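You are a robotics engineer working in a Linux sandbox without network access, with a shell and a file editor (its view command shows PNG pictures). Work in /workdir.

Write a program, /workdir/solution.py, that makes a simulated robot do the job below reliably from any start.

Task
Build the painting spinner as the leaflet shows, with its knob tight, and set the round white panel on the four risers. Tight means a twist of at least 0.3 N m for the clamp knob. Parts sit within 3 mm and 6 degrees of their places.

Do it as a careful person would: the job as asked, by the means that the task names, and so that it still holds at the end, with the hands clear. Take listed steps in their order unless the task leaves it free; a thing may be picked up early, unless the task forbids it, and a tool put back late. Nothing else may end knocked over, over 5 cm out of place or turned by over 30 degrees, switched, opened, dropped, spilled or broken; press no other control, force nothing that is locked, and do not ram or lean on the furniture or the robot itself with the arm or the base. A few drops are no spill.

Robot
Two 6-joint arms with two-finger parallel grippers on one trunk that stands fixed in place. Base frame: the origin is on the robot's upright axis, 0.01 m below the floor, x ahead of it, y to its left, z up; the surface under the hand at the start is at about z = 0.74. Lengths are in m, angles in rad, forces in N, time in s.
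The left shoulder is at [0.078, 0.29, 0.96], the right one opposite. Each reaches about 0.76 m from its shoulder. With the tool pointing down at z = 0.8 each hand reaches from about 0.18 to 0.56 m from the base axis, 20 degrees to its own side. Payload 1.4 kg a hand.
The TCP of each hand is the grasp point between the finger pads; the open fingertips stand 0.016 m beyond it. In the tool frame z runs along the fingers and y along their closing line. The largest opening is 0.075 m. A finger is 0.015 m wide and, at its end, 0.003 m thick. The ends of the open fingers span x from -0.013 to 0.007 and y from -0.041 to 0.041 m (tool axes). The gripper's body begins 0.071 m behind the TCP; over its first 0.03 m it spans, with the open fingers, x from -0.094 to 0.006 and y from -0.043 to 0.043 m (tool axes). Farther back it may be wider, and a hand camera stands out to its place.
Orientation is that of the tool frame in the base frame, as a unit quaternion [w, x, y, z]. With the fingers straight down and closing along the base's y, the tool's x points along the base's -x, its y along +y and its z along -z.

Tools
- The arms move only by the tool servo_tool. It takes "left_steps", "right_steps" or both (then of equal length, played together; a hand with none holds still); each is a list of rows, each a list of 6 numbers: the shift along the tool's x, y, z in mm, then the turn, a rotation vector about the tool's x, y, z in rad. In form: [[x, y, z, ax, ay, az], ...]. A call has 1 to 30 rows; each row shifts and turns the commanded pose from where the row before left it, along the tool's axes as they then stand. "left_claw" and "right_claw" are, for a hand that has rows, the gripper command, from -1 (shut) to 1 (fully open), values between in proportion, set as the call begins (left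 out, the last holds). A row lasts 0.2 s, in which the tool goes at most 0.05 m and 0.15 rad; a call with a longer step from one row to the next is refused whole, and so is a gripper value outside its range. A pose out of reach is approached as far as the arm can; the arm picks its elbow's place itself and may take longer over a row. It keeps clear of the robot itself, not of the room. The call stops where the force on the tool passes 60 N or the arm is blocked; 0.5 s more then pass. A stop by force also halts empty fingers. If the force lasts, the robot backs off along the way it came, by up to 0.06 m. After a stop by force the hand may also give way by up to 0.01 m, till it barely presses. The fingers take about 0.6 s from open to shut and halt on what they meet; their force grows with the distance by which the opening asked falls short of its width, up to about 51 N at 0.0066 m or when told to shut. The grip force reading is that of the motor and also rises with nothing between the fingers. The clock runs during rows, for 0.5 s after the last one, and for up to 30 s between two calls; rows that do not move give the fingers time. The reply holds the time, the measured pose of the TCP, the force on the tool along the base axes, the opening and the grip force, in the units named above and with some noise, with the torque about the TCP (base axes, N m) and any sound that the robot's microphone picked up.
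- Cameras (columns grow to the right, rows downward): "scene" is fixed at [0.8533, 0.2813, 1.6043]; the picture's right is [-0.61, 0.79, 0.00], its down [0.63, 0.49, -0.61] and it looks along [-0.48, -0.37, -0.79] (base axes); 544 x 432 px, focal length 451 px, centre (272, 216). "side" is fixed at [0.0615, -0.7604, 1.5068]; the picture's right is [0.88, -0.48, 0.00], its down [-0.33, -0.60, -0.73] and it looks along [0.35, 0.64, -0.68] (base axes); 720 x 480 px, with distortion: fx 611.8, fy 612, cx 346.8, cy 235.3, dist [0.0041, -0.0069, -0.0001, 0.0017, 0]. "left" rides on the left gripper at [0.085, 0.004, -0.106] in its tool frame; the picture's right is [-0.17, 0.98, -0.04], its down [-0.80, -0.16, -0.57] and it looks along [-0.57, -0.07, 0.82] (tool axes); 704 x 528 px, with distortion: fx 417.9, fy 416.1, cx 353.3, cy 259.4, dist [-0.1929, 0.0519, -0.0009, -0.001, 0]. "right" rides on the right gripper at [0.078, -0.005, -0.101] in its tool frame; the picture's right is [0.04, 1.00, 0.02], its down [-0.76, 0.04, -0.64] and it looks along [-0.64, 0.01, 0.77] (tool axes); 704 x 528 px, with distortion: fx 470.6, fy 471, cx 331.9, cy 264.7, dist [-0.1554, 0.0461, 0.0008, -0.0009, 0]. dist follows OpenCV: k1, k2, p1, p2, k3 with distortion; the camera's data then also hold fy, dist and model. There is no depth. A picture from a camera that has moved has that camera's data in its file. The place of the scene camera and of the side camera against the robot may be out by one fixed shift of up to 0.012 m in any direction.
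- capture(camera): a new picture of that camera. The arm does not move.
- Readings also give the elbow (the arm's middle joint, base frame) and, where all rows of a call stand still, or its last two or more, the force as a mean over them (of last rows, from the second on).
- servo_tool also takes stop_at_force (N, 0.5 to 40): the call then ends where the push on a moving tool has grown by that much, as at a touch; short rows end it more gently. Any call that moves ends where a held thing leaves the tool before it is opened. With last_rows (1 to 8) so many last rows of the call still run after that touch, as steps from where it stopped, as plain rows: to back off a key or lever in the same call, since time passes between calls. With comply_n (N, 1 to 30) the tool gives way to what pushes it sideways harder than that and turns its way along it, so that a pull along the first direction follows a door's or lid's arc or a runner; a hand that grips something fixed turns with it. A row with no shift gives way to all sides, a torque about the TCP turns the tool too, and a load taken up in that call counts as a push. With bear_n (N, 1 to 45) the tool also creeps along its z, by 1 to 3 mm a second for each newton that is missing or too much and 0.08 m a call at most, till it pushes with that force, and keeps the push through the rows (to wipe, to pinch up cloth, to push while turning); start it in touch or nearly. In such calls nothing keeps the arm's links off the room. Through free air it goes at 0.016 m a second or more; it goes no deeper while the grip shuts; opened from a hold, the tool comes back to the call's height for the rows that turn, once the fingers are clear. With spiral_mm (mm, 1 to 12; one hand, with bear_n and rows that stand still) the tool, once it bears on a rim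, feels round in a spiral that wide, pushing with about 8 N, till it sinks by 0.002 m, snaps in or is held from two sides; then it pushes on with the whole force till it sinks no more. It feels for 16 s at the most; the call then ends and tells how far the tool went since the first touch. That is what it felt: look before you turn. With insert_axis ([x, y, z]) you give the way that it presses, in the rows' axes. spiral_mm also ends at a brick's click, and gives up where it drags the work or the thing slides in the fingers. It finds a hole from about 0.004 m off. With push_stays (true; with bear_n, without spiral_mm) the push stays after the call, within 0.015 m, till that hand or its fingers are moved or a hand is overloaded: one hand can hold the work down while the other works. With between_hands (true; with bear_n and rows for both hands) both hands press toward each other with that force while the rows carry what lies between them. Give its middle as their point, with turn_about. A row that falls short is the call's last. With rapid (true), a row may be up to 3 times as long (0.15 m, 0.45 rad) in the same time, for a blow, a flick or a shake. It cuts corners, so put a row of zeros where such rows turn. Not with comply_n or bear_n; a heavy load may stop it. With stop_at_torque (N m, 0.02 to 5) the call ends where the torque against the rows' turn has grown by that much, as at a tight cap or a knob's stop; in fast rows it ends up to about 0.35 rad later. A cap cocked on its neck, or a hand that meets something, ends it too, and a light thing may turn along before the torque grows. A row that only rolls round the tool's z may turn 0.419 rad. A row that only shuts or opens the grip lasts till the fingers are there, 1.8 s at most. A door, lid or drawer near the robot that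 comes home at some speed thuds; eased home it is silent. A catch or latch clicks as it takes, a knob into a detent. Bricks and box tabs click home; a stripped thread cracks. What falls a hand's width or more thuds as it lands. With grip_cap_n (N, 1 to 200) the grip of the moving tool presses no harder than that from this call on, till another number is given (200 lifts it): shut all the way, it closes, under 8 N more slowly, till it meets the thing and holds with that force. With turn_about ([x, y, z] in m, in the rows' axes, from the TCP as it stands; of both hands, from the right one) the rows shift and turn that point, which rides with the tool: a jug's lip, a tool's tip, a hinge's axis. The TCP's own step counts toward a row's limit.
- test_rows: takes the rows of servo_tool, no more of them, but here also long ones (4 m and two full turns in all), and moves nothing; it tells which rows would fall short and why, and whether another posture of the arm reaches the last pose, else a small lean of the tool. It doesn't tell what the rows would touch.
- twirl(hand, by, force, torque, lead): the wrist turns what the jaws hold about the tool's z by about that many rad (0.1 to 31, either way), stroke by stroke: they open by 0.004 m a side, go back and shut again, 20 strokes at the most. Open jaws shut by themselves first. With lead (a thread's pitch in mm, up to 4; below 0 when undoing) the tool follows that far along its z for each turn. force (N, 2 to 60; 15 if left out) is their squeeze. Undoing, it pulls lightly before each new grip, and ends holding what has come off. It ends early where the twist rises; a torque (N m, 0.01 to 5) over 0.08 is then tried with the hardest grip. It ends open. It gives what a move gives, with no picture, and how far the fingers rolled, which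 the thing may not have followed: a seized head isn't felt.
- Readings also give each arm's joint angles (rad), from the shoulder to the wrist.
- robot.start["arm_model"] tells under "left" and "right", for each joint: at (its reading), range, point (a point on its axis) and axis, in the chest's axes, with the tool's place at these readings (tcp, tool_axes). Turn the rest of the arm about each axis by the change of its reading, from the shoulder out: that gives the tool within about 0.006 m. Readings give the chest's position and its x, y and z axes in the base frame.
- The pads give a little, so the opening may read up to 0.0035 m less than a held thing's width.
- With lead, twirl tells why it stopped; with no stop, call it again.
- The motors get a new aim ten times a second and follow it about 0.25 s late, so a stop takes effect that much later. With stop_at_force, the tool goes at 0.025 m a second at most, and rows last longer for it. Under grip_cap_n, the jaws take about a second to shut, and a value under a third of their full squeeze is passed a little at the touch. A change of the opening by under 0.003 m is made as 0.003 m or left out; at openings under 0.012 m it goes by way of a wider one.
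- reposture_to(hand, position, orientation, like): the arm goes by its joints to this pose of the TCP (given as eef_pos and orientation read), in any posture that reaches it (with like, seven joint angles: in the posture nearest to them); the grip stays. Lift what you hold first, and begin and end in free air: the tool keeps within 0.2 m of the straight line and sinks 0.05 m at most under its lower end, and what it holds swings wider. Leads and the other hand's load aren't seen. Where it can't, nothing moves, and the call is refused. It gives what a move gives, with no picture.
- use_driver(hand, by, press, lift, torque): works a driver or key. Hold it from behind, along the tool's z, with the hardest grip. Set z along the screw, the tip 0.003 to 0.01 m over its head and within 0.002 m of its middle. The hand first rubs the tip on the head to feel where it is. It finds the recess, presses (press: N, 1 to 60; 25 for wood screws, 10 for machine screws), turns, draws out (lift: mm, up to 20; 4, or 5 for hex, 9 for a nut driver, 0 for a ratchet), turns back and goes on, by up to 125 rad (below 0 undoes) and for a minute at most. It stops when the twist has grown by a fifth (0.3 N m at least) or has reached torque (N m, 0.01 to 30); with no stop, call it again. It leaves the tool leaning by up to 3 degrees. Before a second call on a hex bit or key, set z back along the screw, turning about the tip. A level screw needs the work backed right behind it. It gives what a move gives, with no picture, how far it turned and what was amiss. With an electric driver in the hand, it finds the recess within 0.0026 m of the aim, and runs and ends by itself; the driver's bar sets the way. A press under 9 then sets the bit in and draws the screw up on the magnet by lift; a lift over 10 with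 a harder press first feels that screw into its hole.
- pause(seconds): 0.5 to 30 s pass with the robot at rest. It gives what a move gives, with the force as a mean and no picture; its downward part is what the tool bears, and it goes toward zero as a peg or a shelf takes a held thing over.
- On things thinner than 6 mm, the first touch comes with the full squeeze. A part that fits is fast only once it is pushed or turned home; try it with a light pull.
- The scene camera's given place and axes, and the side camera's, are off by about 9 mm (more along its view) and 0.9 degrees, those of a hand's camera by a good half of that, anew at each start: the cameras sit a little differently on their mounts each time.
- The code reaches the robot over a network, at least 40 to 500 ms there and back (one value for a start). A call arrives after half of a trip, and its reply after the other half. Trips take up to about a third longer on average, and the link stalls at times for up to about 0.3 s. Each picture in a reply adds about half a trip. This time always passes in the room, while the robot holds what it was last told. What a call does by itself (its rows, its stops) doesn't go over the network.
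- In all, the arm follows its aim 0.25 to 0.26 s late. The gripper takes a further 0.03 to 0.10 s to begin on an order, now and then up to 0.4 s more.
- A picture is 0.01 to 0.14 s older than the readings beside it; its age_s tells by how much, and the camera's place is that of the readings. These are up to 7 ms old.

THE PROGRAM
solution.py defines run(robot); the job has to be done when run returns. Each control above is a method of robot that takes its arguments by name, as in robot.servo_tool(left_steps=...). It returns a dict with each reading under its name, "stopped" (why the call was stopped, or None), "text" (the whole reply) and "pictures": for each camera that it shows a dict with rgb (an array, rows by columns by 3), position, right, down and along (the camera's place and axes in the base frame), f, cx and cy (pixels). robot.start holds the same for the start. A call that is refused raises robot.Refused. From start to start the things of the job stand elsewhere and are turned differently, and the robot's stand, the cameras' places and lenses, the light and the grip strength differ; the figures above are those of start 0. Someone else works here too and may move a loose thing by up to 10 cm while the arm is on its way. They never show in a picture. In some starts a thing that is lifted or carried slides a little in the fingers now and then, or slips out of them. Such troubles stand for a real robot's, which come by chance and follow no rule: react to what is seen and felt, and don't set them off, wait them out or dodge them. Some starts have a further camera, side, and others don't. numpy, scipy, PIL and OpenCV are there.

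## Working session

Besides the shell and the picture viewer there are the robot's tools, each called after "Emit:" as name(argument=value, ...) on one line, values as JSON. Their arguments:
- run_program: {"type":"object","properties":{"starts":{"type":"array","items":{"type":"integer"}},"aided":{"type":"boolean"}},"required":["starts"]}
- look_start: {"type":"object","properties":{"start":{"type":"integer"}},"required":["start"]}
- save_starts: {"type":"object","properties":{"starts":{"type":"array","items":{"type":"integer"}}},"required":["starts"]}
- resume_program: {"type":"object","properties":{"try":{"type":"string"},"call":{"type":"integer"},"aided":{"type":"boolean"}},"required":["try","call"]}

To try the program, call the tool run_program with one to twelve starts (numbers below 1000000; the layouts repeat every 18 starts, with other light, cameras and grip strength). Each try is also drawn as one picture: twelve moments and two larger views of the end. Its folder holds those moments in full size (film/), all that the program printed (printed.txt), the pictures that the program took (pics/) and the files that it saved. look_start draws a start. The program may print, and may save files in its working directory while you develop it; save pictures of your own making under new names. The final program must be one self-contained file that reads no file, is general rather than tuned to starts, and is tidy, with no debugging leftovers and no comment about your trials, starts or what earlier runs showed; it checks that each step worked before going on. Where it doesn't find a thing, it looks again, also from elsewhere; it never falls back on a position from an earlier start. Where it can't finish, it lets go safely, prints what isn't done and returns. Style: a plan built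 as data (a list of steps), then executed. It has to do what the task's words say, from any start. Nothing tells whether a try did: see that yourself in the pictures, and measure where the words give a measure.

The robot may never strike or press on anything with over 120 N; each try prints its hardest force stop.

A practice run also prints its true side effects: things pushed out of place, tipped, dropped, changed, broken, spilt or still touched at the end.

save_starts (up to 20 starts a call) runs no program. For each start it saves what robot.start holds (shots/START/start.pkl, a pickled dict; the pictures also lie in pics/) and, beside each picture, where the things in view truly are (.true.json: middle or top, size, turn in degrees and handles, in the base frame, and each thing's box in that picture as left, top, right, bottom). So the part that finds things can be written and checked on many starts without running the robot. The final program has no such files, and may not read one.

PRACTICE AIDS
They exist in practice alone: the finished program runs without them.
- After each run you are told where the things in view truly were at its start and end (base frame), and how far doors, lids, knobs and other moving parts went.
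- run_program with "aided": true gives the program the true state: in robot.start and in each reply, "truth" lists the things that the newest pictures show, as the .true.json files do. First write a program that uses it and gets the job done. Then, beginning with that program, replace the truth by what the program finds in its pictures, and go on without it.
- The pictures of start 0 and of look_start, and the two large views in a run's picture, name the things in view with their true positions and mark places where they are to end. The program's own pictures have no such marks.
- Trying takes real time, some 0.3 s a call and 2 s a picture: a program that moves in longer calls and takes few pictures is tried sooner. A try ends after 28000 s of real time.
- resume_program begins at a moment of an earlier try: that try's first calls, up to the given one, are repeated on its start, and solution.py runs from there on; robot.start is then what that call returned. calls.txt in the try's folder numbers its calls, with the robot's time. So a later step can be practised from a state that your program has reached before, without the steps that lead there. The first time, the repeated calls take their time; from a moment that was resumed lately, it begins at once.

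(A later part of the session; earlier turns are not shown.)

```bash
cd /workdir; cat src/40_vision.py src/45_parts.py
```

```text
# ---------------------------------------------------------------- vision

def packed(image):
    """An image in whole 128ths, which halves the memory that it takes."""
    return np.rint(image * 128).astype(np.int16)


def unpacked(image):
    return image / np.float32(128) if image.dtype == np.int16 else image


def sample(image, pixels):
    """The image's values between its pixels."""
    flat = pixels.reshape(-1, 2).astype(np.float32)
    rows = np.resize(flat, (len(flat) // 1024 + 1, 1024, 2))
    values = unpacked(cv2.remap(image, rows, None, cv2.INTER_LINEAR))
    return values.reshape(-1, *image.shape[2:])[:len(flat)].reshape(pixels.shape[:-1] + image.shape[2:])


def in_batches(function, items):
    return np.concatenate([function(items[first:first + 500]) for first in range(0, len(items), 500)])


def blur(image, sigma):
    return cv2.GaussianBlur(image, (0, 0), sigma)


def ramp(values, zero, one):
    return np.clip((values - zero) / (one - zero), 0, 1)


class View:
    """A picture, and the pose of the camera that took it."""

    def __init__(self, picture):
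        self.focal = np.array([picture["f"], picture.get("fy", picture["f"])])
        self.centre = np.array([picture["cx"], picture["cy"]])
        self.dist = np.array(picture.get("dist", np.zeros(5)), float)
        at = pose(np.array(picture["position"]) * 1000)
        at[:3, :3] = np.array([picture["right"], picture["down"], picture["along"]]).T
        self.at = twist(untwist(at))
        image = blur(np.asarray(picture["rgb"], np.float32), .7)
        self.clear = np.zeros(image.shape[:2], np.uint8)
        self.clear[4:-4, 4:-4] = 255
        across, down = (cv2.Sobel(image, -1, *order) / 8 for order in ((1, 0), (0, 1)))
        a, b, c = dot(across, across), dot(across, down), dot(down, down)
        self.grain = float(np.sqrt(8 * np.percentile(a + c, 30) + 4))
        crest = cv2.dilate(a + c, np.ones((3, 3))) + self.grain ** 2
        slants = np.dstack([a - c, 2 * b]) / crest[..., None]
        self.colours, self.slants, self.soft_slants = packed(image), packed(slants), packed(blur(slants, 1.3))
        self.arm = self.read = self.tints = None

    @property
    def image(self):
        return unpacked(self.colours)

    def pixels(self, points):
        """Where points in the camera's frame show."""
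        flat = np.clip(points[..., :2] / np.maximum(points[..., 2:], 1), -1.6, 1.6)
        square = dot(flat, flat)[..., None]
        k1, k2, p1, p2 = self.dist[:4]
        bent = (flat * (1 + square * (k1 + k2 * square)) + (square + 2 * flat ** 2) * [p2, p1]
                + 2 * flat[..., :1] * flat[..., 1:] * [p1, p2])
        return bent * self.focal + self.centre

    def project(self, points):
        return self.pixels(carry(inverse(self.at), points))

    def shows(self, pixels):
        return sample(self.clear, pixels) > 252

    def clear_of(self, solids, margin=3):
        """Which pixels are left when these convex solids are masked out."""
        covered = np.zeros_like(self.clear)
        shares = np.linspace(0, 1, 7)[:, None, None, None]
        for corners in solids:
            points = carry(inverse(self.at), corners)
            if points[:, 2].min() < 150:
                points = (points + shares * (points[:, None] - points)).reshape(-1, 3)
            points = points[points[:, 2] > 25]
            if len(points) > 2:
                cv2.fillConvexPoly(covered, cv2.convexHull(self.pixels(points).round().astype(np.int32)), 255)
        return self.clear & ~cv2.dilate(covered, np.ones((3, 3)), iterations=margin)

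    def mask(self, shape, at):
        self.clear = self.clear_of(carry(at, corners) for corners in shape.solids)

    def outline(self, shape, at, others=()):
        """The shape's edge points in sight, their pixels and the edges' normals there."""
        eye = place(self.at)[None]
        points, runs = shape.outline(carry(inverse(at), eye)[0])
        world = carry(at, points)
        pixels = self.project(world)
        seen = self.shows(pixels)
        for other, where in others:
            sight = unit(world - eye)
            near = seen & (norm(np.cross(sight, place(where) - eye), axis=1) < other.size + 2)
            if near.any():
                back = inverse(where)
                seen[near] = ~other.hides(carry(back, world[near] - 3 * sight[near]), carry(back, eye)[0], .5)
        runs = unit(self.project(carry(at, points[seen] + .1 * runs[seen])) - pixels[seen])
        return points[seen], pixels[seen], runs[:, ::-1] * [1, -1]

    def edges(self, pixels, normals, reach):
        """The nearest edge along each normal, and how distinct it is (0 to 1)."""
        offsets = span(reach + 1, .5)
        line = pixels[:, None] + offsets[:, None] * normals[:, None]
        aside = normals[:, None, ::-1] * [1, -1]
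        colours = sum(sample(self.colours, line + step * aside) for step in (-1, 0, 1)) / 3
        change, offsets = norm(colours[:, 2:] - colours[:, :-2], axis=2), offsets[2:-2]
        before, here, after = change[:, :-2], change[:, 1:-1], change[:, 2:]
        distinct = here ** 2 / (here ** 2 + self.grain ** 2)
        merit = (here > before) * (here >= after) * here / (here + 2 * self.grain) * np.exp(-(offsets / reach) ** 2)
        best = np.arange(len(pixels)), merit.argmax(1)
        offset = offsets[best[1]] + .25 * (before - after)[best] / np.minimum((before - 2 * here + after)[best], -1e-6)
        found = merit[best] > 0
        return pixels + np.where(found, offset, 0)[:, None] * normals, found * distinct[best]

    def agreement(self, pixels, normals, slants=None):
        """How well the picture's edges run as these do, from -1 to 1."""
        doubled = np.c_[normals[:, 0] ** 2 - normals[:, 1] ** 2, 2 * normals[:, 0] * normals[:, 1]]
        return np.einsum("...ij,ij->...i", sample(self.slants if slants is None else slants, pixels), doubled)


def leeway(shifts, turns, frame=np.eye(4)):
    """How far a pose may be off along and about (degrees) a frame's axes."""
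    return np.kron(np.eye(2), frame[:3, :3]) * np.r_[np.ones(3) * shifts, np.ones(3) * turns * DEG]


def lever(pivot, at):
    """Turns a nudge of one pose into the nudge of another that is fixed to it."""
    matrix = np.eye(6)
    matrix[:3, 3:] = np.cross(np.eye(3), place(at) - place(pivot)).T
    return matrix


@dataclass
class Fit:
    at: np.ndarray
    score: float  # mean agreement of the edges in sight
    count: int  # number of edge points in sight
    witnesses: int  # number of pictures that agree
    certainty: np.ndarray  # information on a nudge of the pose

    @property
    def evidence(self):
        """The score, less what a few points may reach by chance."""
        return self.score - 2.5 / np.sqrt(self.count + 1)


def fit(views, shape, at, freedom, reaches=(3, 2, 1.5, 1.5), others=(), expected=None):
    """Pull a shape's edges onto the pictures' edges, within some freedom of the expected pose."""
    expected = at if expected is None else expected
    prior = np.linalg.inv(freedom @ freedom.T + 1e-10 * np.eye(6))
    small = np.array([.01] * 3 + [1e-4] * 3)
    for reach in reaches:
        matches = []
        for view in views:
            points, pixels, normals = view.outline(shape, at, others)
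            matches.append((view, points, normals, *view.edges(pixels, normals, reach)))
        for _ in range(3):
            trials = nudged(at, np.vstack([np.zeros(6), np.diag(small)]))
            certainty, pull = np.zeros((6, 6)), prior @ gap(expected, at)
            for view, points, normals, found, distinct in matches:
                misses = dot(view.project(carry(trials, points)) - found, normals)
                slopes = (misses[1:] - misses[0]) / small[:, None]
                weighted = slopes * distinct / (1 + (misses[0] * 2.5 / reach) ** 2) ** 2
                certainty += weighted @ slopes.T
                pull -= weighted @ misses[0]
            at = nudged(at, np.linalg.solve(certainty + prior, pull))
    marks = [view.agreement(*view.outline(shape, at, others)[1:]) for view in views]
    count, witnesses = sum(map(len, marks)), sum(mark.sum() > .2 * len(mark) + 8 for mark in marks)
    return Fit(at, float(sum(map(np.sum, marks)) / (count + 5)), count, witnesses, certainty)


def best_fit(views, shape, guesses, freedom, others=(), reaches=(6, 4, 3, 2, 1.5)):
    """The best of the fits that start from several guesses; the first guess is preferred a little."""
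    fits = [fit(views, shape, guess, freedom, reaches, others) for guess in guesses]
    return max(fits, key=lambda found: found.evidence + .02 * (found is fits[0]))


def rescored(views, shape, found, others):
    """A fit with the score that it gets where each picture may be a little off."""
    fits = []
    for view in views:
        guess = scan([view], shape, [found.at], level_shifts(3, 1), others)[0]
        fits.append(best_fit([view], shape, [found.at, guess], leeway(1.5, .1), others, (3, 2, 1.5)))
    scores, counts, witnesses = np.array([(each.score, each.count, each.witnesses) for each in fits]).T
    return replace(found, score=scores @ counts / (counts.sum() + 1), witnesses=witnesses.sum())


def scan(views, shape, poses, shifts, others=()):
    """Each pose under the shift that suits the pictures best, the best first."""
    results = []
    for at in poses:
        total, count = np.zeros(len(shifts)), 20
        for view in views:
            _, pixels, normals = view.outline(shape, at, others)
            moves = view.project(place(at) + shifts) - view.project(place(at)[None])
            total += in_batches(
                lambda some: view.agreement(pixels[::2] + some[:, None], normals[::2], view.soft_slants).sum(1), moves)
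            count += len(pixels) / 2
        results.append((total.max() / count, pose(shifts[total.argmax()]) @ at))
    return [at for _, at in sorted(results, key=lambda result: -result[0])]


def blueness(view):
    image = view.image
    return (image[..., 2] - image[..., 0]) / (image.sum(2) + 12)


def spot_foot(views, height):
    """The likeliest place of the blue foot, and how much it stands out."""
    spots = grid(np.arange(250, 750, 8), np.arange(-450, 350, 8), [height])
    ring = level(np.arange(12) * np.pi / 6)
    merit = np.zeros(len(spots))
    for view in views:
        inner, outer = (view.project(spots[:, None] + radius * ring) for radius in (40, 105))
        blue = blueness(view)
        step = sample(blue, inner) - np.percentile(sample(blue, outer), 75, axis=1)[:, None]
        merit += (np.clip(step / .15, -1, 1) * view.shows(inner)).mean(1).clip(0)
    return spots[merit.argmax()], merit.max()


def spot_board(view, at, scale, freedom):
    """The board's rough pose by its colours: bluer than the table, and less blue than its foot."""
    share = np.linspace(0, 1, 30)[:, None]
    top = grid(*zip(BOARD_LOW[:2], BOARD_HIGH[:2]), [0])[[0, 1, 3, 2]]
    sides = list(zip(top, np.roll(top, -1, 0)))
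    ring = level(np.arange(50) * np.pi / 25)
    rim = scale * np.vstack([a + share * (b - a) for a, b in sides] + [FOOT_RADIUS * ring + 6 * Z])
    out = np.vstack([np.cross(Z, unit(b - a)) + 0 * share for a, b in sides] + [ring])
    blue, random = blur(blueness(view), 1.5), np.random.default_rng(0)
    mean, spread = np.zeros(6), np.eye(6)
    for apart in np.geomspace(30, 3, 12):
        draws = random.multivariate_normal(mean, spread, 500)
        poses = nudged(at, draws @ freedom.T)
        inner, outer = (view.project(carry(poses, rim + sign * apart * out)) for sign in (-1, 1))
        step = np.tanh((sample(blue, inner) - sample(blue, outer)) / .08)
        merit = (step * (view.shows(inner) & view.shows(outer))).sum(1) - .3 * dot(draws, draws)
        best = draws[np.argsort(-merit)[:50]]
        mean, spread = best.mean(0), .75 * np.cov(best.T) + .25 * spread
    return nudged(at, freedom @ mean)


def fit_fingers(view, opening, tool):
    """The camera's pose on its gripper, from the outline of the fingers."""
    shape = hand_shape(opening)
    shape.faces = []
    shifts = grid(span(12, 1), span(12, 1), span(20, 1)) @ view.at[:3, :3].T
    points, _, normals = view.outline(shape, tool)
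    dark = cv2.erode(view.image.max(2), np.ones((5, 5))) < 100
    points, slants = carry(tool, points[::2]), blur(unpacked(view.slants) * dark[..., None], 2)
    merit = in_batches(
        lambda some: view.agreement(view.project(points + some[:, None]), normals[::2], slants).sum(1), shifts)
    found = fit([view], shape, pose(shifts[merit.argmax()]) @ tool, leeway(5, .5), (5, 4, 3, 2, 2, 1.5))
    return inverse(found.at) @ view.at


# ---------------------------------------------------------------- parts

FLIP = pose(turn=np.pi * X)


@dataclass(eq=False)
class Kind:
    """What a part is like, at the kit's full size."""
    name: str
    shape: object  # makes its Shape
    colour: object  # how like it a spot is, from its red, green and blue against the board, and its edges
    tips: tuple = ()  # heights of the fingertips over its underside when it is held
    sides: int = 24  # in how many turns about its axis it looks the same
    reversible: bool = False  # whether both faces are alike


FOOT = Kind("foot", foot_shape, lambda r, g, b, edges, corners: b - r)
COLLAR = Kind("spacer collar", lambda: ring_shape(14, 16, 7), lambda r, g, b, edges, corners: -r, (3.5,), reversible=True)
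BEARING = Kind("ball bearing", lambda: ring_shape(19, 12, 7, 9.7, 15.8),
               lambda r, g, b, edges, corners: r - g - np.abs(g - b) / 2 + edges, (2.5,), reversible=True)
SHIELD = Kind("drip shield", lambda: ring_shape(28, 10, 6.5), lambda r, g, b, edges, corners: 2 * g - b - r, (2,), reversible=True)
HUB = Kind("hub", hub_shape, lambda r, g, b, edges, corners: (corners + edges) * ramp(np.abs(r - b), .5, .15), (28,), sides=4)
ARM = Kind("spinner arm", arm_shape, lambda r, g, b, edges, corners: edges, (2.5,), sides=2)
WASHER = Kind("washer", lambda: ring_shape(15, 3, 4.5), HUB.colour, (-2.5, -.5), reversible=True)
KNOB = Kind("clamp knob", knob_shape, lambda r, g, b, edges, corners: g - np.maximum(r, b), (2.5,))
RISER = Kind("riser", riser_shape, lambda r, g, b, edges, corners: r - g, (18,))
PANEL = Kind("panel", lambda: ring_shape(100, 12), lambda r, g, b, edges, corners: b, reversible=True)


def rolls(axis, degrees):
    """Poses that turn about an axis."""
    return pose(turn=np.multiply.outer(np.array(degrees) * DEG, axis))


class Part:
    """One part of the kit. Its frame is in its middle, z along its axis."""

    def __init__(self, kind, scale):
        self.kind, self.scale = kind, scale
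        shape = kind.shape()
        self.height = np.vstack(shape.solids)[:, 2].max() * scale
        self.shape = shape.finished(scale, self.height / scale / 2)
        self.at = None  # where it was seen last
        self.home = None  # its pose in its holder, if it has one
        self.lost = True  # whether it has to be looked for
        self.fitted = False  # whether it sits in its place on the spinner

    def width(self, grip):
        """The width between the fingers, which lie along one of the part's axes or on its round side."""
        sizes = np.ptp(self.shape.corners, axis=0)
        return sizes[np.abs(grip[:3, 1]).argmax()]

    def resting(self, at, height):
        """These poses, raised or lowered till the part stands at a height."""
        return raised(at, height - carry(at, self.shape.corners)[..., 2].min(-1))

    def lies(self):
        """The tilts at which it may rest on a level surface."""
        return np.array({HUB: (0, 76), ARM: (0, 180), RISER: (90,)}.get(self.kind, (0, 90, 180))) * DEG

    def steady_lean(self):
        """How far it may lean when it is let go, and still settle as meant."""
        return .5 * np.arctan2(2 * self.shape.corners[:, 1].max(), self.height)

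    def settled(self, at, height):
        """The pose in which it comes to rest on a level surface."""
        turns = self.lies() - tilt(at)
        return self.resting(about(place(at), unit(np.cross(Z, at[:3, 2])) * turns[np.abs(turns).argmin()]) @ at, height)

    def grips(self, shallow=False):
        """Poses of the tool in this part's frame, those in a row alike but for a turn; and each row's drawback.

        Shallow grips take the part by its upper rim, with the fingers' lowest corners.
        """
        faces = (0, 90, 180, 270) if self.kind is ARM else (0,) if self.kind in (HUB, RISER) else (0, 180)
        offsets = (-70, -48, 48, 70) if self.kind is ARM else (0,)
        face, pitch, offset, tips = grid(faces, span(88, 8), offsets, self.kind.tips).T
        tools = pose(offset[:, None] * X) @ pointing(0 * pitch, pitch * DEG) @ pose(-PAD)
        if shallow:
            tools = pose(np.outer(pitch.clip(-16, 0) / 5, X)) @ tools
        tools = raised(tools, tips * self.scale + 4.5 * shallow - carry(tools, FINGER[1:3])[..., 2].min(1))
        tools = inverse(self.resting(rolls(X, face), 0)) @ tools
        turns = rolls(Z, np.arange(self.kind.sides) * 360 / self.kind.sides)
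        drawbacks = (pitch / 40) ** 2 + np.abs(offset) / 100 + tips - tips[0] + 3 * shallow
        seen_end_on = (pitch > 44) & (self.kind is ARM)
        return turns @ tools[:, None], drawbacks + 3 * seen_end_on

    def turns(self, at):
        """The poses in which this part looks as in the given one."""
        poses = at @ rolls(Z, np.arange(self.kind.sides) * 360 / self.kind.sides)
        return np.concatenate([poses, poses @ FLIP]) if self.kind.reversible else poses

    def lookalikes(self, at):
        """The poses that a picture may mistake for this one: for an arm, those shifted by one hole."""
        pitch = (ARM_HOLES[1] - ARM_HOLES[0]) * self.scale
        return list(at @ pose(np.outer((-pitch, pitch), X))) if self.kind is ARM else []

    def attitudes(self, yaw):
        """The usual ways for it to lie: flat, and leaning or on its side. A long part lies at about this yaw."""
        if self.kind is ARM:
            turned = rolls(Z, yaw + span(4, 1))[:, None]
            flat = turned @ rolls(X, (0, 90, 180, 270))
            other = turned[::2, None] @ rolls(Y, (-5, 5))[:, None] @ rolls(X, (0, 180))
        elif self.kind is HUB:
            flat, other = rolls(Z, range(0, 90, 6)), rolls(Z, range(0, 360, 8))[:, None] @ rolls(X, (76, 90, 140))
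        elif self.kind is RISER:
            flat, other = (rolls(Z, range(0, 360, 10))[:, None] @ rolls(X, leans) for leans in ((90,), (65, 115)))
        else:
            leans = {FOOT: (12,), PANEL: (12,), WASHER: (10, 35), KNOB: (45, 90, 135)}.get(self.kind, (25, 45, 90))
            flat = rolls(X, (0, 180) if self.kind is KNOB else (0,))
            other = rolls(Z, range(0, 360, 15))[:, None] @ rolls(X, leans)
        return flat.reshape(-1, 4, 4), other.reshape(-1, 4, 4)

    def odd_attitudes(self, yaw):
        """All ways in which it may lean on something."""
        if self.kind is ARM:
            yaws, pitches, leans = grid(yaw + span(6, 2), span(30, 2.5), range(0, 360, 30)).T
            return rolls(Z, yaws) @ rolls(Y, pitches) @ rolls(X, leans)
        step, most = (4, 45) if self.kind in (FOOT, PANEL) else (12, 91 if self.kind.reversible else 180)
        yaws, leans, turns = np.vstack([
            grid(np.arange(0, 360, step / np.sin(lean * DEG)), [lean], range(0, 360 // self.kind.sides, 15))
            for lean in range(step, most, step)]).T
        return rolls(Z, yaws) @ rolls(X, leans) @ rolls(Z, turns)
```

```bash
cd /workdir; cat src/50_arm.py src/60_bench.py
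```

```text
# ---------------------------------------------------------------- arms

def eased(count):
    """Shares of a way that starts and ends softly."""
    return (1 - np.cos(np.pi * np.arange(1, count + 1) / count))[:, None] / 2


def pointing(yaw, pitch):
    """The tool's turn with its fingers down, pitched forward and then yawed."""
    yaw, pitch = np.asarray(yaw)[..., None], np.asarray(pitch)[..., None]
    return pose(turn=yaw * Z) @ pose(turn=(np.pi - pitch) * Y)


def rows_between(poses):
    return untwist(inverse(poses[:-1]) @ poses[1:])


class Arm(Kinematics):
    """One arm with its gripper and camera. Its goals are true poses of the tool."""

    def __init__(self, robot, side):
        super().__init__(robot.start, side)
        self.robot, self.side = robot, side
        self.note(robot.start)
        self.aim = self.read
        self.trim = np.zeros(6)  # what the last picture showed beyond the known errors
        self.load = self.grip = None  # the part in the fingers, and the tool's pose in its frame
        self.grip_is_bad = False
        self.lens = fit_fingers(self.picture(), self.opening, self.read)
        self.body, self.hands = body_shape(50).finished(), {}

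    @property
    def at(self):
        return nudged(self.truly(self.read), self.trim)

    def reading(self, goal):
        return self.reading_for(nudged(goal, -self.trim))

    def hand(self, opening=None):
        opening = round(self.opening if opening is None else opening)
        if opening not in self.hands:
            self.hands[opening] = hand_shape(opening)
        return self.hands[opening]

    def bones(self, q):
        """Points along the links, from the elbow to the gripper's body."""
        tool, points, _ = self.chain(q)
        forearm = np.linspace(points[..., 2, :], points[..., 3, :], 6, axis=-2)
        return np.concatenate([forearm, points[..., 4:5, :], carry(tool, self.knuckle)], -2)

    def picture(self):
        return View(self.robot.capture(camera=self.side)["pictures"][self.side])

    def note(self, reply):
        turn = Rotation.from_quat(np.roll(reply[f"{self.side}_orientation"], -1)).as_rotvec()
        self.read = pose(np.array(reply[f"{self.side}_eef_pos"]) * 1000, turn)
        self.opening = reply[f"{self.side}_width"] * 1000
        self.force, self.moment = (np.array(reply[f"{self.side}_{name}"]) for name in ("ft_force", "moment"))
        self.reply = reply  # dev

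    def send(self, aims, **options):
        """Lead the motors through these readings."""
        for chunk in np.split(aims, range(30, len(aims), 30)):
            rows = rows_between(np.concatenate([self.aim[None], chunk])).tolist()
            reply = self.robot.servo_tool(**{f"{self.side}_steps": rows}, **options)
            self.note(reply)
            short = any("out of reach" in name for name in reply)
            self.aim = self.read if short or reply["stopped"] else chunk[-1]
            if reply["stopped"] or norm(gap(chunk[-1], self.aim) * [1, 1, 1, 100, 100, 100]) > 12:
                raise Trouble(f"the {self.side} arm stopped short: {reply['stopped'] or 'out of reach'}")

    def sweep(self, way, pace):
        """Follow a way, given as a function of its share, with at most this many mm a row."""
        rows = rows_between(way(np.vstack([[0], eased(20)])))
        longest = max(norm(rows[:, :3], axis=1).max() / pace, norm(rows[:, 3:], axis=1).max() / .135)
        self.send(way(eased(max(2, int(20 * longest) + 1))))

    def allow_for_lag(self, shares=.7):
        """In free air, take what the arm falls short of its aim as something to make up for."""
        self.aim = nudged(self.aim, shares * gap(self.read, self.aim))

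    def swing(self, goal, pace=42):
        """Go to these joint angles, or as near as the joints' ends allow."""
        start, goal = self.joints(self.aim), np.clip(goal, *(self.limits + [.02, -.02]).T)
        self.sweep(lambda share: self.forward(start + share * (goal - start)), pace)

    def push(self, goal, pace=6):
        """Go straight toward a pose, where something may be in the way."""
        start, step = self.aim, gap(self.reading(goal), self.aim)
        self.sweep(lambda share: nudged(start, share * step), pace)

    def glide(self, goal, pace=15):
        """Go straight to a pose through free air."""
        self.push(goal, pace)
        if norm(place(goal) - place(self.at)) > 14:
            self.push(self.at)
            raise Trouble(f"the {self.side} hand met something")
        self.allow_for_lag()

    def settle(self, goal, tolerance=.7, upright=.6):
        """Come closely to a pose; a miss in height counts less."""
        for _ in range(6):
            miss = gap(goal, self.at)
            if norm(miss[:3] * [1, 1, upright]) < tolerance and norm(miss[3:]) < (tolerance + .3) * DEG:
                break
            self.glide(goal)
            if norm(self.force) > 25:
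                raise Trouble(f"the {self.side} hand met something")

    def circle(self, start, middle, angle, press=0):
        """Turn from a pose about an upright axis."""
        self.sweep(lambda share: self.reading(self.pressing(about(middle, share * angle * Z) @ start, press)), 20)

    def height_over(self, goal):
        return self.at[2, 3] - goal[2, 3]

    def descend(self, goal, height):
        """Come down to a height over a pose in short steps, so that the joints' friction stays the same."""
        for over in height + np.array([10, 6, 3, 0]):
            self.glide(raised(goal, over))
            if self.force[2] > 9 and self.height_over(goal) > over + 3:
                self.grip_is_bad = True
                raise Trouble(f"the {self.load.kind.name} met something too early")
        for _ in range(2):
            if norm(gap(goal, self.at)[:2]) > .7:
                self.glide(raised(goal, height))

    def sink(self, goal, height, guided=-np.inf):
        """Lower the tool to a height over a pose, or till it bears on something; tells whether it got there.

        Below the height from which the load is guided, the tool goes faster and gives way sideways.
        """
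        aim, unloaded = self.height_over(goal) + self.aim[2, 3] - self.read[2, 3], min(self.force[2], 2)
        aside = np.zeros(3)
        while self.height_over(goal) > height:
            over = self.height_over(goal)
            lag, push = over - aim, self.force[2] - unloaded
            if lag > 8 or lag > 4 and push > 7:
                return False
            aim -= np.clip(over - height + 1, 2.5, 10 if over < guided - 8 and lag < 3 else 3.5)
            if over < guided:
                aside[:2] += .3 * self.force[:2] * ramp(norm(self.force[:2]), 1.5, 4)
            press = min(over - aim, max(push - 2, 0) * .8) if lag > 1.5 else 0
            self.push(self.pressing(pose(aside) @ raised(goal, aim + press), press))
            trace("  sink", aim, press, gap(self.at, goal)[:3], self.force)  # dev
        return True

    def wiggle(self, middle, radius, angle=0.):
        """Feel round in widening circles, with a lighter push and turning to and fro about a point."""
        phases, relief = np.linspace(0, 4 * np.pi, 17)[1:, None], max(self.read[2, 3] - self.aim[2, 3] - 3.5, 0)
        shifts = radius * np.sqrt(phases / phases[-1]) * level(phases[:, 0]) + relief * Z
        aims = pose(shifts) @ about(middle, angle * np.sin(1.5 * phases) * Z) @ self.aim
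        self.send(np.concatenate([aims, self.aim[None]]))

    def hop(self, goal, aside):
        """Drag to one side, lift a little, and come down over a pose from the other side."""
        self.send(pose(np.outer((.7, 1.2), aside)) @ self.aim)
        for across, up in ((1.2, 9), (-1, 10), (-1, 3), (0, 3)):
            self.push(pose(across * aside + up * Z) @ goal, 4)

    def open(self, opening):
        """Set the fingers to an opening; 0 grips."""
        claw = float(np.clip(2 * opening / FULL_OPENING - 1, -1, 1))
        if opening == 0 or abs(min(opening, FULL_OPENING) - self.opening) > 2:
            self.send(np.array([self.aim] * 3), **{f"{self.side}_claw": claw})

    def holds(self, width=None):
        """Whether the shut fingers have something between them, of this width if one is given."""
        return self.opening > .7 and (width is None or -4.5 < self.opening - width < 2)

    @property
    def load_at(self):
        return self.at @ inverse(self.grip)


# ---------------------------------------------------------------- the bench

# First looks: a point on the board, the camera's distance, and the tool's yaw and pitch.
SURVEY = {
    "right": ((-20, 0, 380, 0, 0), (-20, -120, 330, 50, -10), (0, -320, 400, 40, 0), (0, -280, 350, 0, 0),
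              (-20, -60, 300, -50, 10), (0, 0, 300, 0, 20), (0, 40, 280, 40, -10), (0, 160, 320, -20, 0),
              (0, 0, 280, -20, -20)),
    "left": ((-20, 100, 400, 0, 0), (0, 60, 320, -40, 10), (0, 120, 320, 50, 10), (0, 0, 330, 0, 20),
             (-110, 220, 300, 0, -10), (90, 250, 300, 0, -10), (90, 420, 300, -40, -10), (-110, 420, 300, -60, -10),
             (30, 480, 340, -80, -10), (-40, 470, 340, 0, -10)),
}


class Bench:
    """Where everything is, and how to move and look about among it."""

    TRUNK = trunk_shape()
    HAND_WOBBLE = leeway(.5, .15)  # what the arms' error model leaves unexplained
    BOARD_DOUBT = np.array([60, 60, 20, 1e-5, 1e-5, .2, .05])  # of its pose and the kit's scale

    def __init__(self, robot):
        self.robot = robot
        self.arms = [Arm(robot, side) for side in ("right", "left")]
        self.parts, self.sightings = [], []
        self.surveyed = False
        self.put_board(pose((480, -120, 750)), .96)

    def put_board(self, at, scale):
        """Note the board's pose. The foot may slide, so it is a landmark only in the survey."""
        self.board, self.scale = at, scale
        self.board_shape = self.landmarks = board_shape().finished(scale)
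        self.room_shape = room_shape(scale, clutter=0 if self.surveyed else 110)
        if not self.surveyed:
            self.landmarks = board_shape().join(foot_shape(), np.eye(4)).finished(scale)

    def on_board(self, point):
        return carry(self.board, self.scale * np.array([point], float))[0]

    def other(self, arm):
        return self.arms[arm is self.arms[0]]

    def things(self, without=()):
        """Shape and pose of the board and of the parts that lie about."""
        held = [arm.load for arm in self.arms]
        return [(self.board_shape, self.board)] + [
            (part.shape, part.at) for part in self.parts
            if not part.lost and part not in held and part not in without]

    def in_sight(self, without=()):
        """Shape and pose of all that may hide a thing from a camera, the hands apart."""
        return self.things(without) + [
            (arm.load.shape, arm.load_at) for arm in self.arms if arm.load and arm.load not in without]

    # ---- moving

    def room_for(self, shape, poses, without=()):
        things = self.things(without) + [(self.room_shape, self.board)]
        return np.min([shape.apart(poses, *thing) for thing in things], axis=0)

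    def room_at(self, arm, tools, opening=None, without=()):
        """The gap round the hand and the wrist at these tool poses."""
        hand, read = arm.hand(opening), arm.reading(tools)
        wrist = carry(tools @ inverse(read), arm.bones(arm.joints(read))[:, -3:])
        gaps = [shape.distance(carry(inverse(at), wrist)).min(1) - 42
                for shape, at in self.things() + [(self.room_shape, self.board)]]
        return np.min(gaps + [self.room_for(hand, tools, without), hand.apart(read, self.TRUNK, np.eye(4))], axis=0)

    def room_between(self, arm, q, shapes, other_at=None):
        """The gap to the other arm, for these joint angles and what the arm carries there."""
        other = self.other(arm)
        other_at = other.at if other_at is None else other_at
        own, theirs = arm.bones(q), other.bones(other.joints(other.reading(other_at)))
        gaps = [norm(own[:, :, None] - theirs, axis=3).min((1, 2)) - 105,
                other.hand().distance(carry(inverse(other_at), own)).min(1) - 55]
        for shape, poses in shapes:
            gaps.append(shape.apart(poses, other.hand(), other_at, 50.) - 10)
            gaps.append(shape.distance(carry(inverse(poses), theirs)).min(1) - 55)
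            if other.load:
                gaps.append(shape.apart(poses, other.load.shape, other_at @ inverse(other.grip)))
        return np.min(gaps, axis=0)

    def room_along(self, arm, start, goal):
        """The gap round the arm and its load on the way between two postures."""
        q = np.linspace(start, goal, 3 + int(np.abs((goal - start) * [30, 30, 25, 15, 15, 9]).max()))
        tools = nudged(arm.truly(arm.forward(q)), arm.trim)
        shapes = [(arm.hand(), tools)]
        if arm.load:
            shapes.append((arm.load.shape, tools @ inverse(arm.grip)))
        gaps = [self.room_at(arm, tools), self.room_between(arm, q, shapes)]
        return np.min(gaps + [self.room_for(*shape) for shape in shapes[1:]], axis=0)

    def retreats(self, arm, read, sideways):
        """Chains of postures that lead up and away from a reading, at once or after a step to the side."""
        q, inward = arm.joints(read), -level(heading(place(read) - arm.root))
        shifts = np.array([[up * Z + back * inward] for up, back in ((50, 0), (60, 50), (120, 30), (150, 110))])
        reared = q - np.outer((10 * DEG, 22 * DEG), arm.signs[1] * np.eye(6)[1])
        tucked = np.r_[q[0], self.parked(arm)[1:5], q[5]]
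        ways = list(arm.joints(pose(shifts) @ read))
        for far, direction in product((35, 70), level(np.arange(8) * 45 * DEG)) if sideways else ():
            ways.append(arm.joints(pose(far * direction + np.outer((5, 60, 110), Z)) @ read))
        ways = [way for way in ways if arm.slack(way).min() > .03]
        return [[q, *way] for way in ([], *ways, *reared[:, None], [tucked])]

    def parked(self, arm):
        yaw = np.sign(arm.root[1]) * 10 * DEG
        return arm.joints(pose(arm.root + 250 * level(yaw) + 70 * Z) @ pointing(yaw, 10 * DEG))

    def route(self, arm, read):
        """The shortest chain of postures to a reading that keeps well clear, or at least clear."""
        known = {}

        def is_clear(chain):
            for a, b in zip(chain, chain[1:]):
                if (*a, *b) not in known:
                    known[(*a, *b)] = self.room_along(arm, a, b)
                gaps = known[(*a, *b)]
                needed, rise = margin, (1 if sideways else 4) * np.arange(len(gaps)) - 2
                if np.array_equal(a, starts[0][0]):
                    needed = np.minimum(needed, gaps[0] + rise)
                if np.array_equal(b, ends[0][0]):
                    needed = np.minimum(needed, gaps[-1] + rise[::-1])
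                if (gaps < needed).any():
                    return False
            return True

        for margin, sideways in ((22, False), (12, False), (5, False), (14, True), (5, True)):
            starts, ends = self.retreats(arm, arm.aim, sideways), self.retreats(arm, read, sideways)
            pairs = [(out, back[::-1]) for out, back in product(starts, ends) if arm.slack(back[0]) > 0]
            pairs.sort(key=lambda pair: np.sqrt(norm(np.diff(pair[0] + pair[1], axis=0), axis=1)).sum())
            for out, back in pairs:
                if is_clear(out) and is_clear(back) and is_clear([out[-1], back[0]]):
                    return out[1:] + back
        raise NoWay(f"the {arm.side} arm has no clear way")

    def travel(self, arm, goal):
        """Bring the tool to a pose, round whatever is in the way."""
        for q in self.route(arm, arm.reading(goal)):
            arm.swing(q)
        arm.allow_for_lag()

    def park(self, arm):
        goal = arm.truly(arm.forward(self.parked(arm)))
        if norm(place(goal) - place(arm.at)) > 20:
            self.travel(arm, goal)

    # ---- looking

    def face(self, arm, point, distance, yaw=0, pitch=0, drawback=lambda tool: 0):
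        """Turn a camera to a point, as nearly as wished as there is reach and room; yaw and pitch are in degrees."""
        choices = grid(span(80, 20) * DEG, np.arange(-30, 41, 10) * DEG, distance * np.array([1, 1.2, 1.5, 2]))
        sight = unit(FINGER[2] + 8 * X - place(arm.lens))
        tools = (pose(point) @ pointing(heading(point - arm.root) + choices[:, 0], choices[:, 1])
                 @ pose(-place(arm.lens) - choices[:, 2:] * sight))
        costs = 3 * norm((choices - [yaw * DEG, pitch * DEG, distance]) * [1, 2, 1.5 / distance], axis=1)
        q = arm.joints(arm.reading(tools))
        costs[arm.slack(q) < .08] = np.inf
        extra = cache(lambda i: drawback(tools[i]) if self.room_along(arm, q[i], q[i]).min() >= 22 else np.inf)
        for _ in range(6):
            index, _ = cheapest(costs, extra, len(q))
            if index:
                with suppress(NoWay):
                    return self.travel(arm, tools[index])
                costs[index] = np.inf
        raise NoWay(f"the {arm.side} arm can't get a view")

    def look_at(self, arm, point, *how):
        self.face(arm, point, *how)
        return self.look(arm)

    def look(self, arm, at_load=False):
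        """Take a picture, and learn from the board in it where the hand truly is."""
        view = arm.picture()
        arm.trim = np.zeros(6)
        view.at = arm.at @ arm.lens
        for each in self.arms:
            view.mask(each.hand(), each.at)
            if each.load and not at_load:
                view.mask(each.load.shape, each.load_at)
        view.arm, view.read = arm, arm.read
        self.register(view)
        return view

    def fit_board(self, view, sway, others):
        """The board's pose in a picture, sought the more widely the less the arm is known and the worse it fits."""
        known = sum(sighting[0] is view.arm for sighting in self.sightings) >= 5
        freedom = sway @ leeway(3, .9) if known else sway @ leeway(12, 4) if self.sightings else leeway(22, [3, 3, 7])
        fits = [fit([view], self.landmarks, self.board, freedom, (*wide, 4, 3, 2, 1.5), others) for wide in ((), (14, 10, 7))]
        if not known or max(found.score for found in fits) < .45:
            guess = spot_board(view, self.board, self.scale, freedom)
            fits.append(fit([view], self.landmarks, guess, freedom, (6, 4, 3, 2, 1.5), others, self.board if known else guess))
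        return max(fits, key=lambda found: found.score - .02 * norm(np.linalg.solve(freedom, gap(found.at, self.board))))

    def register(self, view):
        """Fit the board to a picture, and let that correct the arm's errors."""
        arm, others = view.arm, self.things()[1:]
        tool = view.at @ inverse(arm.lens)
        if arm.load:
            others.append((arm.load.shape, tool @ inverse(arm.grip)))
        found = self.fit_board(view, lever(tool, self.board), others)
        trim = np.zeros(6)
        if found.score > .4 and found.count > 30:
            certainty, wobble = found.certainty / 4, lever(tool, self.board) @ self.HAND_WOBBLE
            weight = np.linalg.solve(np.eye(6) + certainty @ wobble @ wobble.T, certainty)
            seen = untwist(inverse(view.at) @ found.at) / np.r_[[self.scale] * 3, 1, 1, 1]
            self.sightings.append((arm, view.read, seen, np.linalg.cholesky(weight + 1e-6 * np.eye(6))))
            self.calibrate()
            shown = arm.truly(view.read) @ arm.lens @ pose(seen[:3] * self.scale, seen[3:])
            trim = self.HAND_WOBBLE @ wobble.T @ weight @ gap(self.board, shown)
        arm.trim = trim
        view.at = nudged(arm.truly(view.read), trim) @ arm.lens
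        trace_view(self, view, found, gap(view.at @ inverse(arm.lens), tool))  # dev

    def calibrate(self):
        """Find the arms' errors, the board's pose and the kit's scale that explain all sightings."""
        count = len(Arm.ERROR_SIZE)
        sizes = np.r_[Arm.ERROR_SIZE, Arm.ERROR_SIZE, self.BOARD_DOUBT * (1e-4 if self.surveyed else 1)]
        values = np.r_[self.arms[0].errors, self.arms[1].errors, np.zeros(7)] / sizes
        for rounds in range(3):
            trials = (values + np.vstack([0 * values, 1e-3 * np.eye(len(values))]))[:, None] * sizes
            boards, scales, misses = nudged(self.board, trials[..., -7:-1]), self.scale + trials[..., -1:], []
            for index, arm in enumerate(self.arms):
                own = [sighting[1:] for sighting in self.sightings if sighting[0] is arm]
                if own:
                    read, seen, root = map(np.array, zip(*own))
                    shown = (arm.truly(read, trials[..., index * count:(index + 1) * count])
                             @ arm.lens @ pose(seen[:, :3] * scales, seen[:, 3:]))
                    misses.append(np.einsum("tni,nij->tnj", gap(boards, shown), root))
            misses = np.concatenate(misses, 1)
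            if rounds:
                misses /= np.sqrt(1 + dot(misses[0], misses[0]) / 25)[:, None]
            misses = misses.reshape(len(trials), -1)
            slopes = (misses[1:] - misses[0]) / 1e-3
            values = values - np.linalg.solve(slopes @ slopes.T + np.eye(len(values)), slopes @ misses[0] + values)
        self.arms[0].errors, self.arms[1].errors, change = np.split(values * sizes, [count, 2 * count])
        self.put_board(nudged(self.board, change[:6]), self.scale + change[6])

    def find_board(self):
        """Place the board roughly by its blue foot, in the first pictures or in further ones."""
        views = [View(picture) for picture in self.robot.start["pictures"].values()]
        for arm in self.arms:
            self.park(arm)
        for inward in (15, 35, 55, 0):
            spot, merit = spot_foot(views, place(self.board)[2])
            if merit > 1.4:
                return self.put_board(pose(spot), self.scale)
            for arm in self.arms:
                q = self.parked(arm)
                arm.swing(q - np.sign(arm.root[1]) * inward * DEG * np.eye(6)[0])
                views.append(arm.picture())
                arm.swing(q)
        raise Trouble("the spinner's foot is not to be seen")

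    def look_round(self):
        """Pictures of the whole table from many sides."""
        views = []
        for arm in self.arms:
            self.park(self.other(arm))
            for x, y, *how in SURVEY[arm.side]:
                views.append(self.look_at(arm, self.on_board((x, y, 0)), *how))
        return views

    def nearer_arm(self, point):
        return min(self.arms, key=lambda arm: norm(point - arm.root) + 1000 * (arm.load is not None))

    def look_from_sides(self, point, distance, pitch=0):
        """Pictures of a point from three sides."""
        arm = self.nearer_arm(point)
        self.park(self.other(arm))
        arm.open(FULL_OPENING)
        return [self.look_at(arm, point, distance, yaw, pitch) for yaw in (-40, 0, 40)]

    def survey(self):
        """Look over the table, and calibrate the arms by that."""
        self.find_board()
        views = self.look_round()
        for view in views:
            self.sightings = [sighting for sighting in self.sightings if sighting[1] is not view.read]
            view.at = view.arm.truly(view.read) @ view.arm.lens
            self.register(view)
        for arm in self.arms:
            arm.trim = np.zeros(6)
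            if sum(sighting[0] is arm for sighting in self.sightings) < 5:
                raise Trouble(f"the {arm.side} camera doesn't make out the board")
        self.surveyed = True
        self.put_board(self.board, self.scale)
        return views
```

```bash
cd /workdir; cat src/65_finder.py src/90_run.py
```

```text
# ---------------------------------------------------------------- finding parts

def is_among(at, points):
    return any(norm(place(at) - point) < 20 for point in points)


class Finder(Bench):
    """Finds parts: likely spots by their colour, then their poses by their edges."""

    CELL = 3  # of the map of the table
    MAP = np.arange(-215, 270, CELL), np.arange(-560, 680, CELL)

    def tints(self, view):
        """A picture's colours against the board's, and how much there is of edges and of corners at each pixel."""
        pixels = view.project(carry(self.board, self.scale * grid(span(140, 20), span(400, 20), [0])))
        seen = view.shows(pixels)
        logs = np.log(view.image + 10)
        grey = np.median(sample(logs, pixels[seen]) if seen.sum() > 20 else logs.reshape(-1, 3), axis=0)
        edges = norm(cv2.morphologyEx(logs, cv2.MORPH_GRADIENT, np.ones((3, 3))), axis=2)
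        corners = np.sqrt(cv2.cornerMinEigenVal(logs.mean(2), 9).clip(0))
        return packed(blur(np.dstack([logs - grey, ramp(edges, .1, .4), ramp(corners, .015, .07)]), 1.5))

    def table_map(self, views, cells, solids):
        """The pictures' tints at the cells of the map, and how well each is seen past these solids."""
        total, weights = 0, 1e-6
        for view in views:
            if view.tints is None:
                view.tints = self.tints(view)
            pixels, nearness = view.project(cells), 300 / norm(cells - place(view.at), axis=1).clip(250)
            weight = sample(view.clear_of(solids, 6), pixels) / 255 * nearness ** 3
            total, weights = total + weight[:, None] * sample(view.tints, pixels), weights + weight
        size = len(self.MAP[0]), len(self.MAP[1])
        return (total.T / weights).reshape(-1, *size), weights.reshape(size).clip(0, .3) / .3

    def contrast(self, part, colour, seen, yaw):
        """How far a patch of the part's size stands out from all its sides, at each cell."""
        reach = part.shape.corners.max(0) + 2 if part.kind is ARM else norm(part.shape.corners[:, :2], axis=1).max()
        offsets = span(np.max(reach) + 15, self.CELL)
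        local = carry(rolls(Z, -yaw), grid(offsets, offsets, [0]))
        beyond = (np.abs(local) - reach)[:, :2].max(1) if part.kind is ARM else norm(local, axis=1) - reach
        side = np.round(heading(local / reach) / (90 * DEG)) % 4
        kernels = [beyond < 0] + [(beyond > 3) & (beyond < 13) & (side == i) for i in range(4)]
        both = np.dstack([colour * seen, seen]).astype(np.float32)
        sums = np.array([cv2.filter2D(both, -1, (k / k.sum()).reshape(len(offsets), -1)) for k in kernels])
        means = sums[..., 0] / (sums[..., 1] + .01)
        return (means[0] - .7 * means[1:].max(0) - .3 * means[1:].mean(0)) * sums[0, ..., 1] ** 2

    def holes(self, part, colour, seen, yaw):
        """How well an arm's row of holes shows, at each cell."""
        offsets = span(part.shape.size, self.CELL)
        local = np.abs(carry(rolls(Z, -yaw), grid(offsets, offsets, [0]))) / self.scale
        apart = norm(local[:, None] - np.outer((0, *ARM_HOLES), X), axis=2).min(1)
        holes, wood = apart < 6, (apart > 10) & (local[:, 1] < 5)
        kernel = (holes / holes.sum() - wood / wood.sum()).reshape(len(offsets), -1)
        return cv2.filter2D(np.float32(colour * seen), -1, kernel)

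    def likely_spots(self, part, views, sign, count):
        """Place, yaw in degrees and merit of the spots that show most of a sign of the part."""
        spots, solids = [], [carry(at, corners) for shape, at in self.things([part]) for corners in shape.solids]
        for floor in self.floors(part):
            top = floor - 2 + {HUB: HUB_PLATE, FOOT: 10, RISER: 20}.get(part.kind, part.height)
            cells = carry(self.board, grid(*self.MAP, [top - self.board[2, 3]]))
            higher = [corners for corners in solids if corners[:, 2].max() > top + 8]
            tints, seen = self.table_map(views, cells, higher)
            seen.flat[self.room_shape.distance(carry(inverse(self.board), cells)) < 3] = 0
            for yaw in range(0, 180, 3) if part.kind is ARM else (0,):
                merit = sign(part, part.kind.colour(*tints), seen, yaw)
                peaks = np.flatnonzero((merit == cv2.dilate(merit, np.ones((15, 15)))) & (merit > .02))
                spots += [(cells[i], yaw + heading(self.board[:3, 0]) / DEG, merit.flat[i]) for i in peaks]
        chosen = []
        for spot in sorted(spots, key=lambda spot: -spot[2]):
            if len(chosen) < count and all(norm((spot[0] - other[0])[:2]) > 25 for other in chosen):
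                chosen.append(spot)
        return chosen

    def floors(self, part):
        """The heights at which a part may lie: on the board, on the table, and on its stand or on something low."""
        return self.board[2, 3] + self.scale * np.array([0, BOARD_LOW[2], PANEL_STAND if part.kind is PANEL else 13])

    def views_of(self, part, point, views, count=5):
        """The pictures that show most of what lies at a point."""
        ring = point + level(np.arange(12) * np.pi / 6) * part.shape.size * np.tile([.4, .9], 6)[:, None]
        worth = np.array([view.shows(view.project(ring)).mean() ** 2 / norm(place(view.at) - point) for view in views])
        return [views[i] for i in np.argsort(-worth)[:count] if worth[i] > .3 * worth.max()]

    def floors_at(self, part, point):
        """Those of the floors that there are near a point."""
        local = carry(inverse(self.board), point[None])[0] / self.scale
        beyond = np.maximum(BOARD_LOW - local, local - BOARD_HIGH)[:2].max()
        low = np.r_[point[:2], self.board[2, 3] + 8][None]
        on_top = any(shape.distance(carry(inverse(at), low))[0] < 7 for shape, at in self.things([part]))
        return self.floors(part)[[beyond < 20, beyond > -20, on_top or part.kind is PANEL]]

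    def locate(self, part, views, point, yaw, odd):
        """The part's best pose near a point, out of the usual ones or the odd ones."""
        views, others = self.views_of(part, point, views), self.things([part])
        flat, leaning = part.attitudes(yaw)
        choices = ([(part.odd_attitudes(yaw), leeway([5, 5, 2], 8), 1)] if odd else
                   [(flat, leeway([5, 5, .15], [.1, .1, 5]), 1.15), (leaning, leeway([5, 5, .5], 5), 1)])
        fits = []
        for height, (poses, freedom, favour) in product(self.floors_at(part, point), choices):
            poses = part.resting(pose(point) @ poses, height)
            for guess in scan(views[:3 if odd else 5], part.shape, poses, level_shifts(22, 2), others[:1])[:12 if odd else 3]:
                found = fit(views, part.shape, guess, freedom, (8, 6) * odd + (4, 3, 2, 1.5), others)
                if not any(part.shape.cuts_into(raised(found.at, 1.5), *thing) for thing in others):
                    fits.append(((found.score * favour - .2) * np.sqrt(found.count), found))
        return rescored(views, part.shape, max(fits, key=lambda pair: pair[0])[1], others) if fits else None

    def spot(self, part, views, examined):
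        """The best fit of a part anywhere in some pictures, or None, and whether it leaves no doubt.

        Poor fits don't count at the points that have been examined closely.
        """
        best, most, sure = None, 0, False
        for odd, sign in product((False, True), (self.holes, self.contrast) if part.kind is ARM else (self.contrast,)):
            for point, yaw, merit in [] if sure else self.likely_spots(part, views, sign, 3 if odd else 6):
                found = merit / 2 + .65 > most and self.locate(part, views, point, yaw, odd)
                trace("  spot", part.kind.name, odd, point.round(), float(merit), found and (round(found.evidence, 2), found.count, int(found.witnesses)))  # dev
                if found and (found.evidence > .27 or not is_among(found.at, examined)):
                    worth = found.evidence + min(merit / 2, found.evidence) + .05 * min(found.witnesses, 3)
                    if worth > most:
                        best, most, sure = found, worth, worth > .62 and found.evidence > .3 and found.witnesses >= 3
        return best, sure

    def seek(self, part, views, last_chance=True):
        """Find a part in some pictures, with a closer look at what they leave in doubt; tells whether it was found."""
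        examined = []
        while True:
            found, sure = self.spot(part, views, examined)
            seen_closely = found and is_among(found.at, examined)
            if sure or seen_closely and last_chance:
                part.at, part.lost = found.at, False
                trace_fit("found", self.views_of(part, place(found.at), views)[:1], part, found, sure, [true_of(part.kind.name.split()[-1], found.at)])  # dev
                return True
            if not found or seen_closely or len(examined) > 3 * last_chance:
                return False
            examined.append(place(found.at))
            with suppress(NoWay):
                views = views + self.look_from_sides(place(found.at), 230 + part.shape.size)

    def confirm(self, part, views, guess, reach=6):
        """See whether a part lies about where it is expected, and note exactly where; tells whether it does."""
        views, others = self.views_of(part, place(guess), views), self.in_sight([part])
        if not views:
            return False
        near, far = (scan(views, part.shape, [guess], level_shifts(most, 1), others)[0] for most in (reach, 35))
        slant = .1 if abs(guess[2, 2]) > .995 else .5
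        found, rival = (best_fit(views, part.shape, starts, leeway([3, 3, .1], [slant, slant, 3]), others, (4, 3, 2, 1.5))
                        for starts in ([near], [far, *part.lookalikes(near)]))
        trace_fit("confirm", views[:1], part, found, gap(found.at, guess)[:3], rival.score)  # dev
        least = .08 if part.kind is WASHER and len(views) == 1 else .18  # the washer is as grey as the board
        if found.score - 1 / np.sqrt(found.count + 1) < least:
            return False
        if rival.evidence > found.evidence + .1:
            if norm(place(rival.at) - place(guess)) > reach + 2:
                return False
            found = rival
        part.at, part.lost = found.at, False
        return True

    def search(self, part):
        """Look for a part where it was last, in its holder if that is near, round about, and then everywhere."""
        part.lost = True
        if part.at is not None:
            point = np.r_[place(part.at)[:2], self.floors(part)[2]]
            views = self.look_from_sides(point, 260 + part.shape.size)
            if part.home is not None and norm((place(part.home) - point)[:2]) < 80:
                self.confirm(part, views, part.home)
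            if not part.lost or self.seek(part, views, last_chance=False):
                return
        views = self.look_round()
        if not (part.home is not None and self.confirm(part, views, part.home) or self.seek(part, views)):
            raise Trouble(f"the {part.kind.name} is not to be seen")

    def take_stock(self):
        """Find the board and all parts of the kit; those that come in holders are sought there first."""
        self.parts = []
        views = self.survey()
        for kind, home in ((FOOT, 0 * Z), *((RISER, hole) for hole in RACK_HOLES), (WASHER, WASHER_PEG)):
            part = Part(kind, self.scale)
            part.home = self.board @ pose(self.scale * home + part.height / 2 * Z)
            self.parts.append(part)
            self.confirm(part, views, part.home)
        self.parts += [Part(kind, self.scale) for kind in (PANEL, KNOB, SHIELD, BEARING, ARM, ARM, HUB, COLLAR)]
        for part in sorted(self.parts, key=lambda part: part.kind is WASHER):
            if part.lost:
                self.seek(part, views)


# ---------------------------------------------------------------- the job

PLAN = [
    ("find the parts", Builder.take_stock),
    ("put the spacer collar on the spindle", Builder.fit_part, COLLAR),
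    ("put the ball bearing on the collar", Builder.fit_part, BEARING),
    ("put the drip shield on the bearing", Builder.fit_part, SHIELD),
    ("put the hub on the spindle", Builder.fit_part, HUB),
    ("lay an arm in the hub, notch up", Builder.fit_part, ARM),
    ("lay the other arm across it, notch down", Builder.fit_part, ARM),
    ("put the washer on the stud", Builder.fit_part, WASHER),
    ("screw the clamp knob tight", Builder.screw_on_knob),
    *[(f"set riser {number} in its arm's middle hole", Builder.fit_part, RISER) for number in (1, 2, 3, 4)],
    ("see that all four risers stand", Builder.check_risers),
    ("lay the panel on the risers", Builder.lay_panel),
]
ATTEMPTS = 9


def carry_out(builder, words, action, *arguments):
    """Do one step, trying again after trouble; tells whether it was done."""
    builder.unrest = 0.
    for attempt in range(ATTEMPTS):
        try:
            if attempt:
                builder.recover()
            action(builder, *arguments)
            return True
        except (Trouble, builder.robot.Refused) as trouble:
            trace("TROUBLE", words, trouble, [f.name for f in _tb.extract_tb(trouble.__traceback__)][1:])  # dev
            checkpoint(builder, "trouble")  # dev
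            print(f"Could not yet {words}: {trouble}")
    return False


def run(robot):
    robot = _Robot(robot)  # dev
    if STATE: return resume(robot)  # dev
    builder, steps = Builder(robot), list(PLAN)
    while steps and carry_out(builder, *steps[0]):
        steps.pop(0)
        builder.done = len(PLAN) - len(steps); checkpoint(builder, PLAN[builder.done - 1][0])  # dev
    builder.finish()
    print("Not done: " + "; ".join(step[0] for step in steps) if steps else "The spinner is built.")
```

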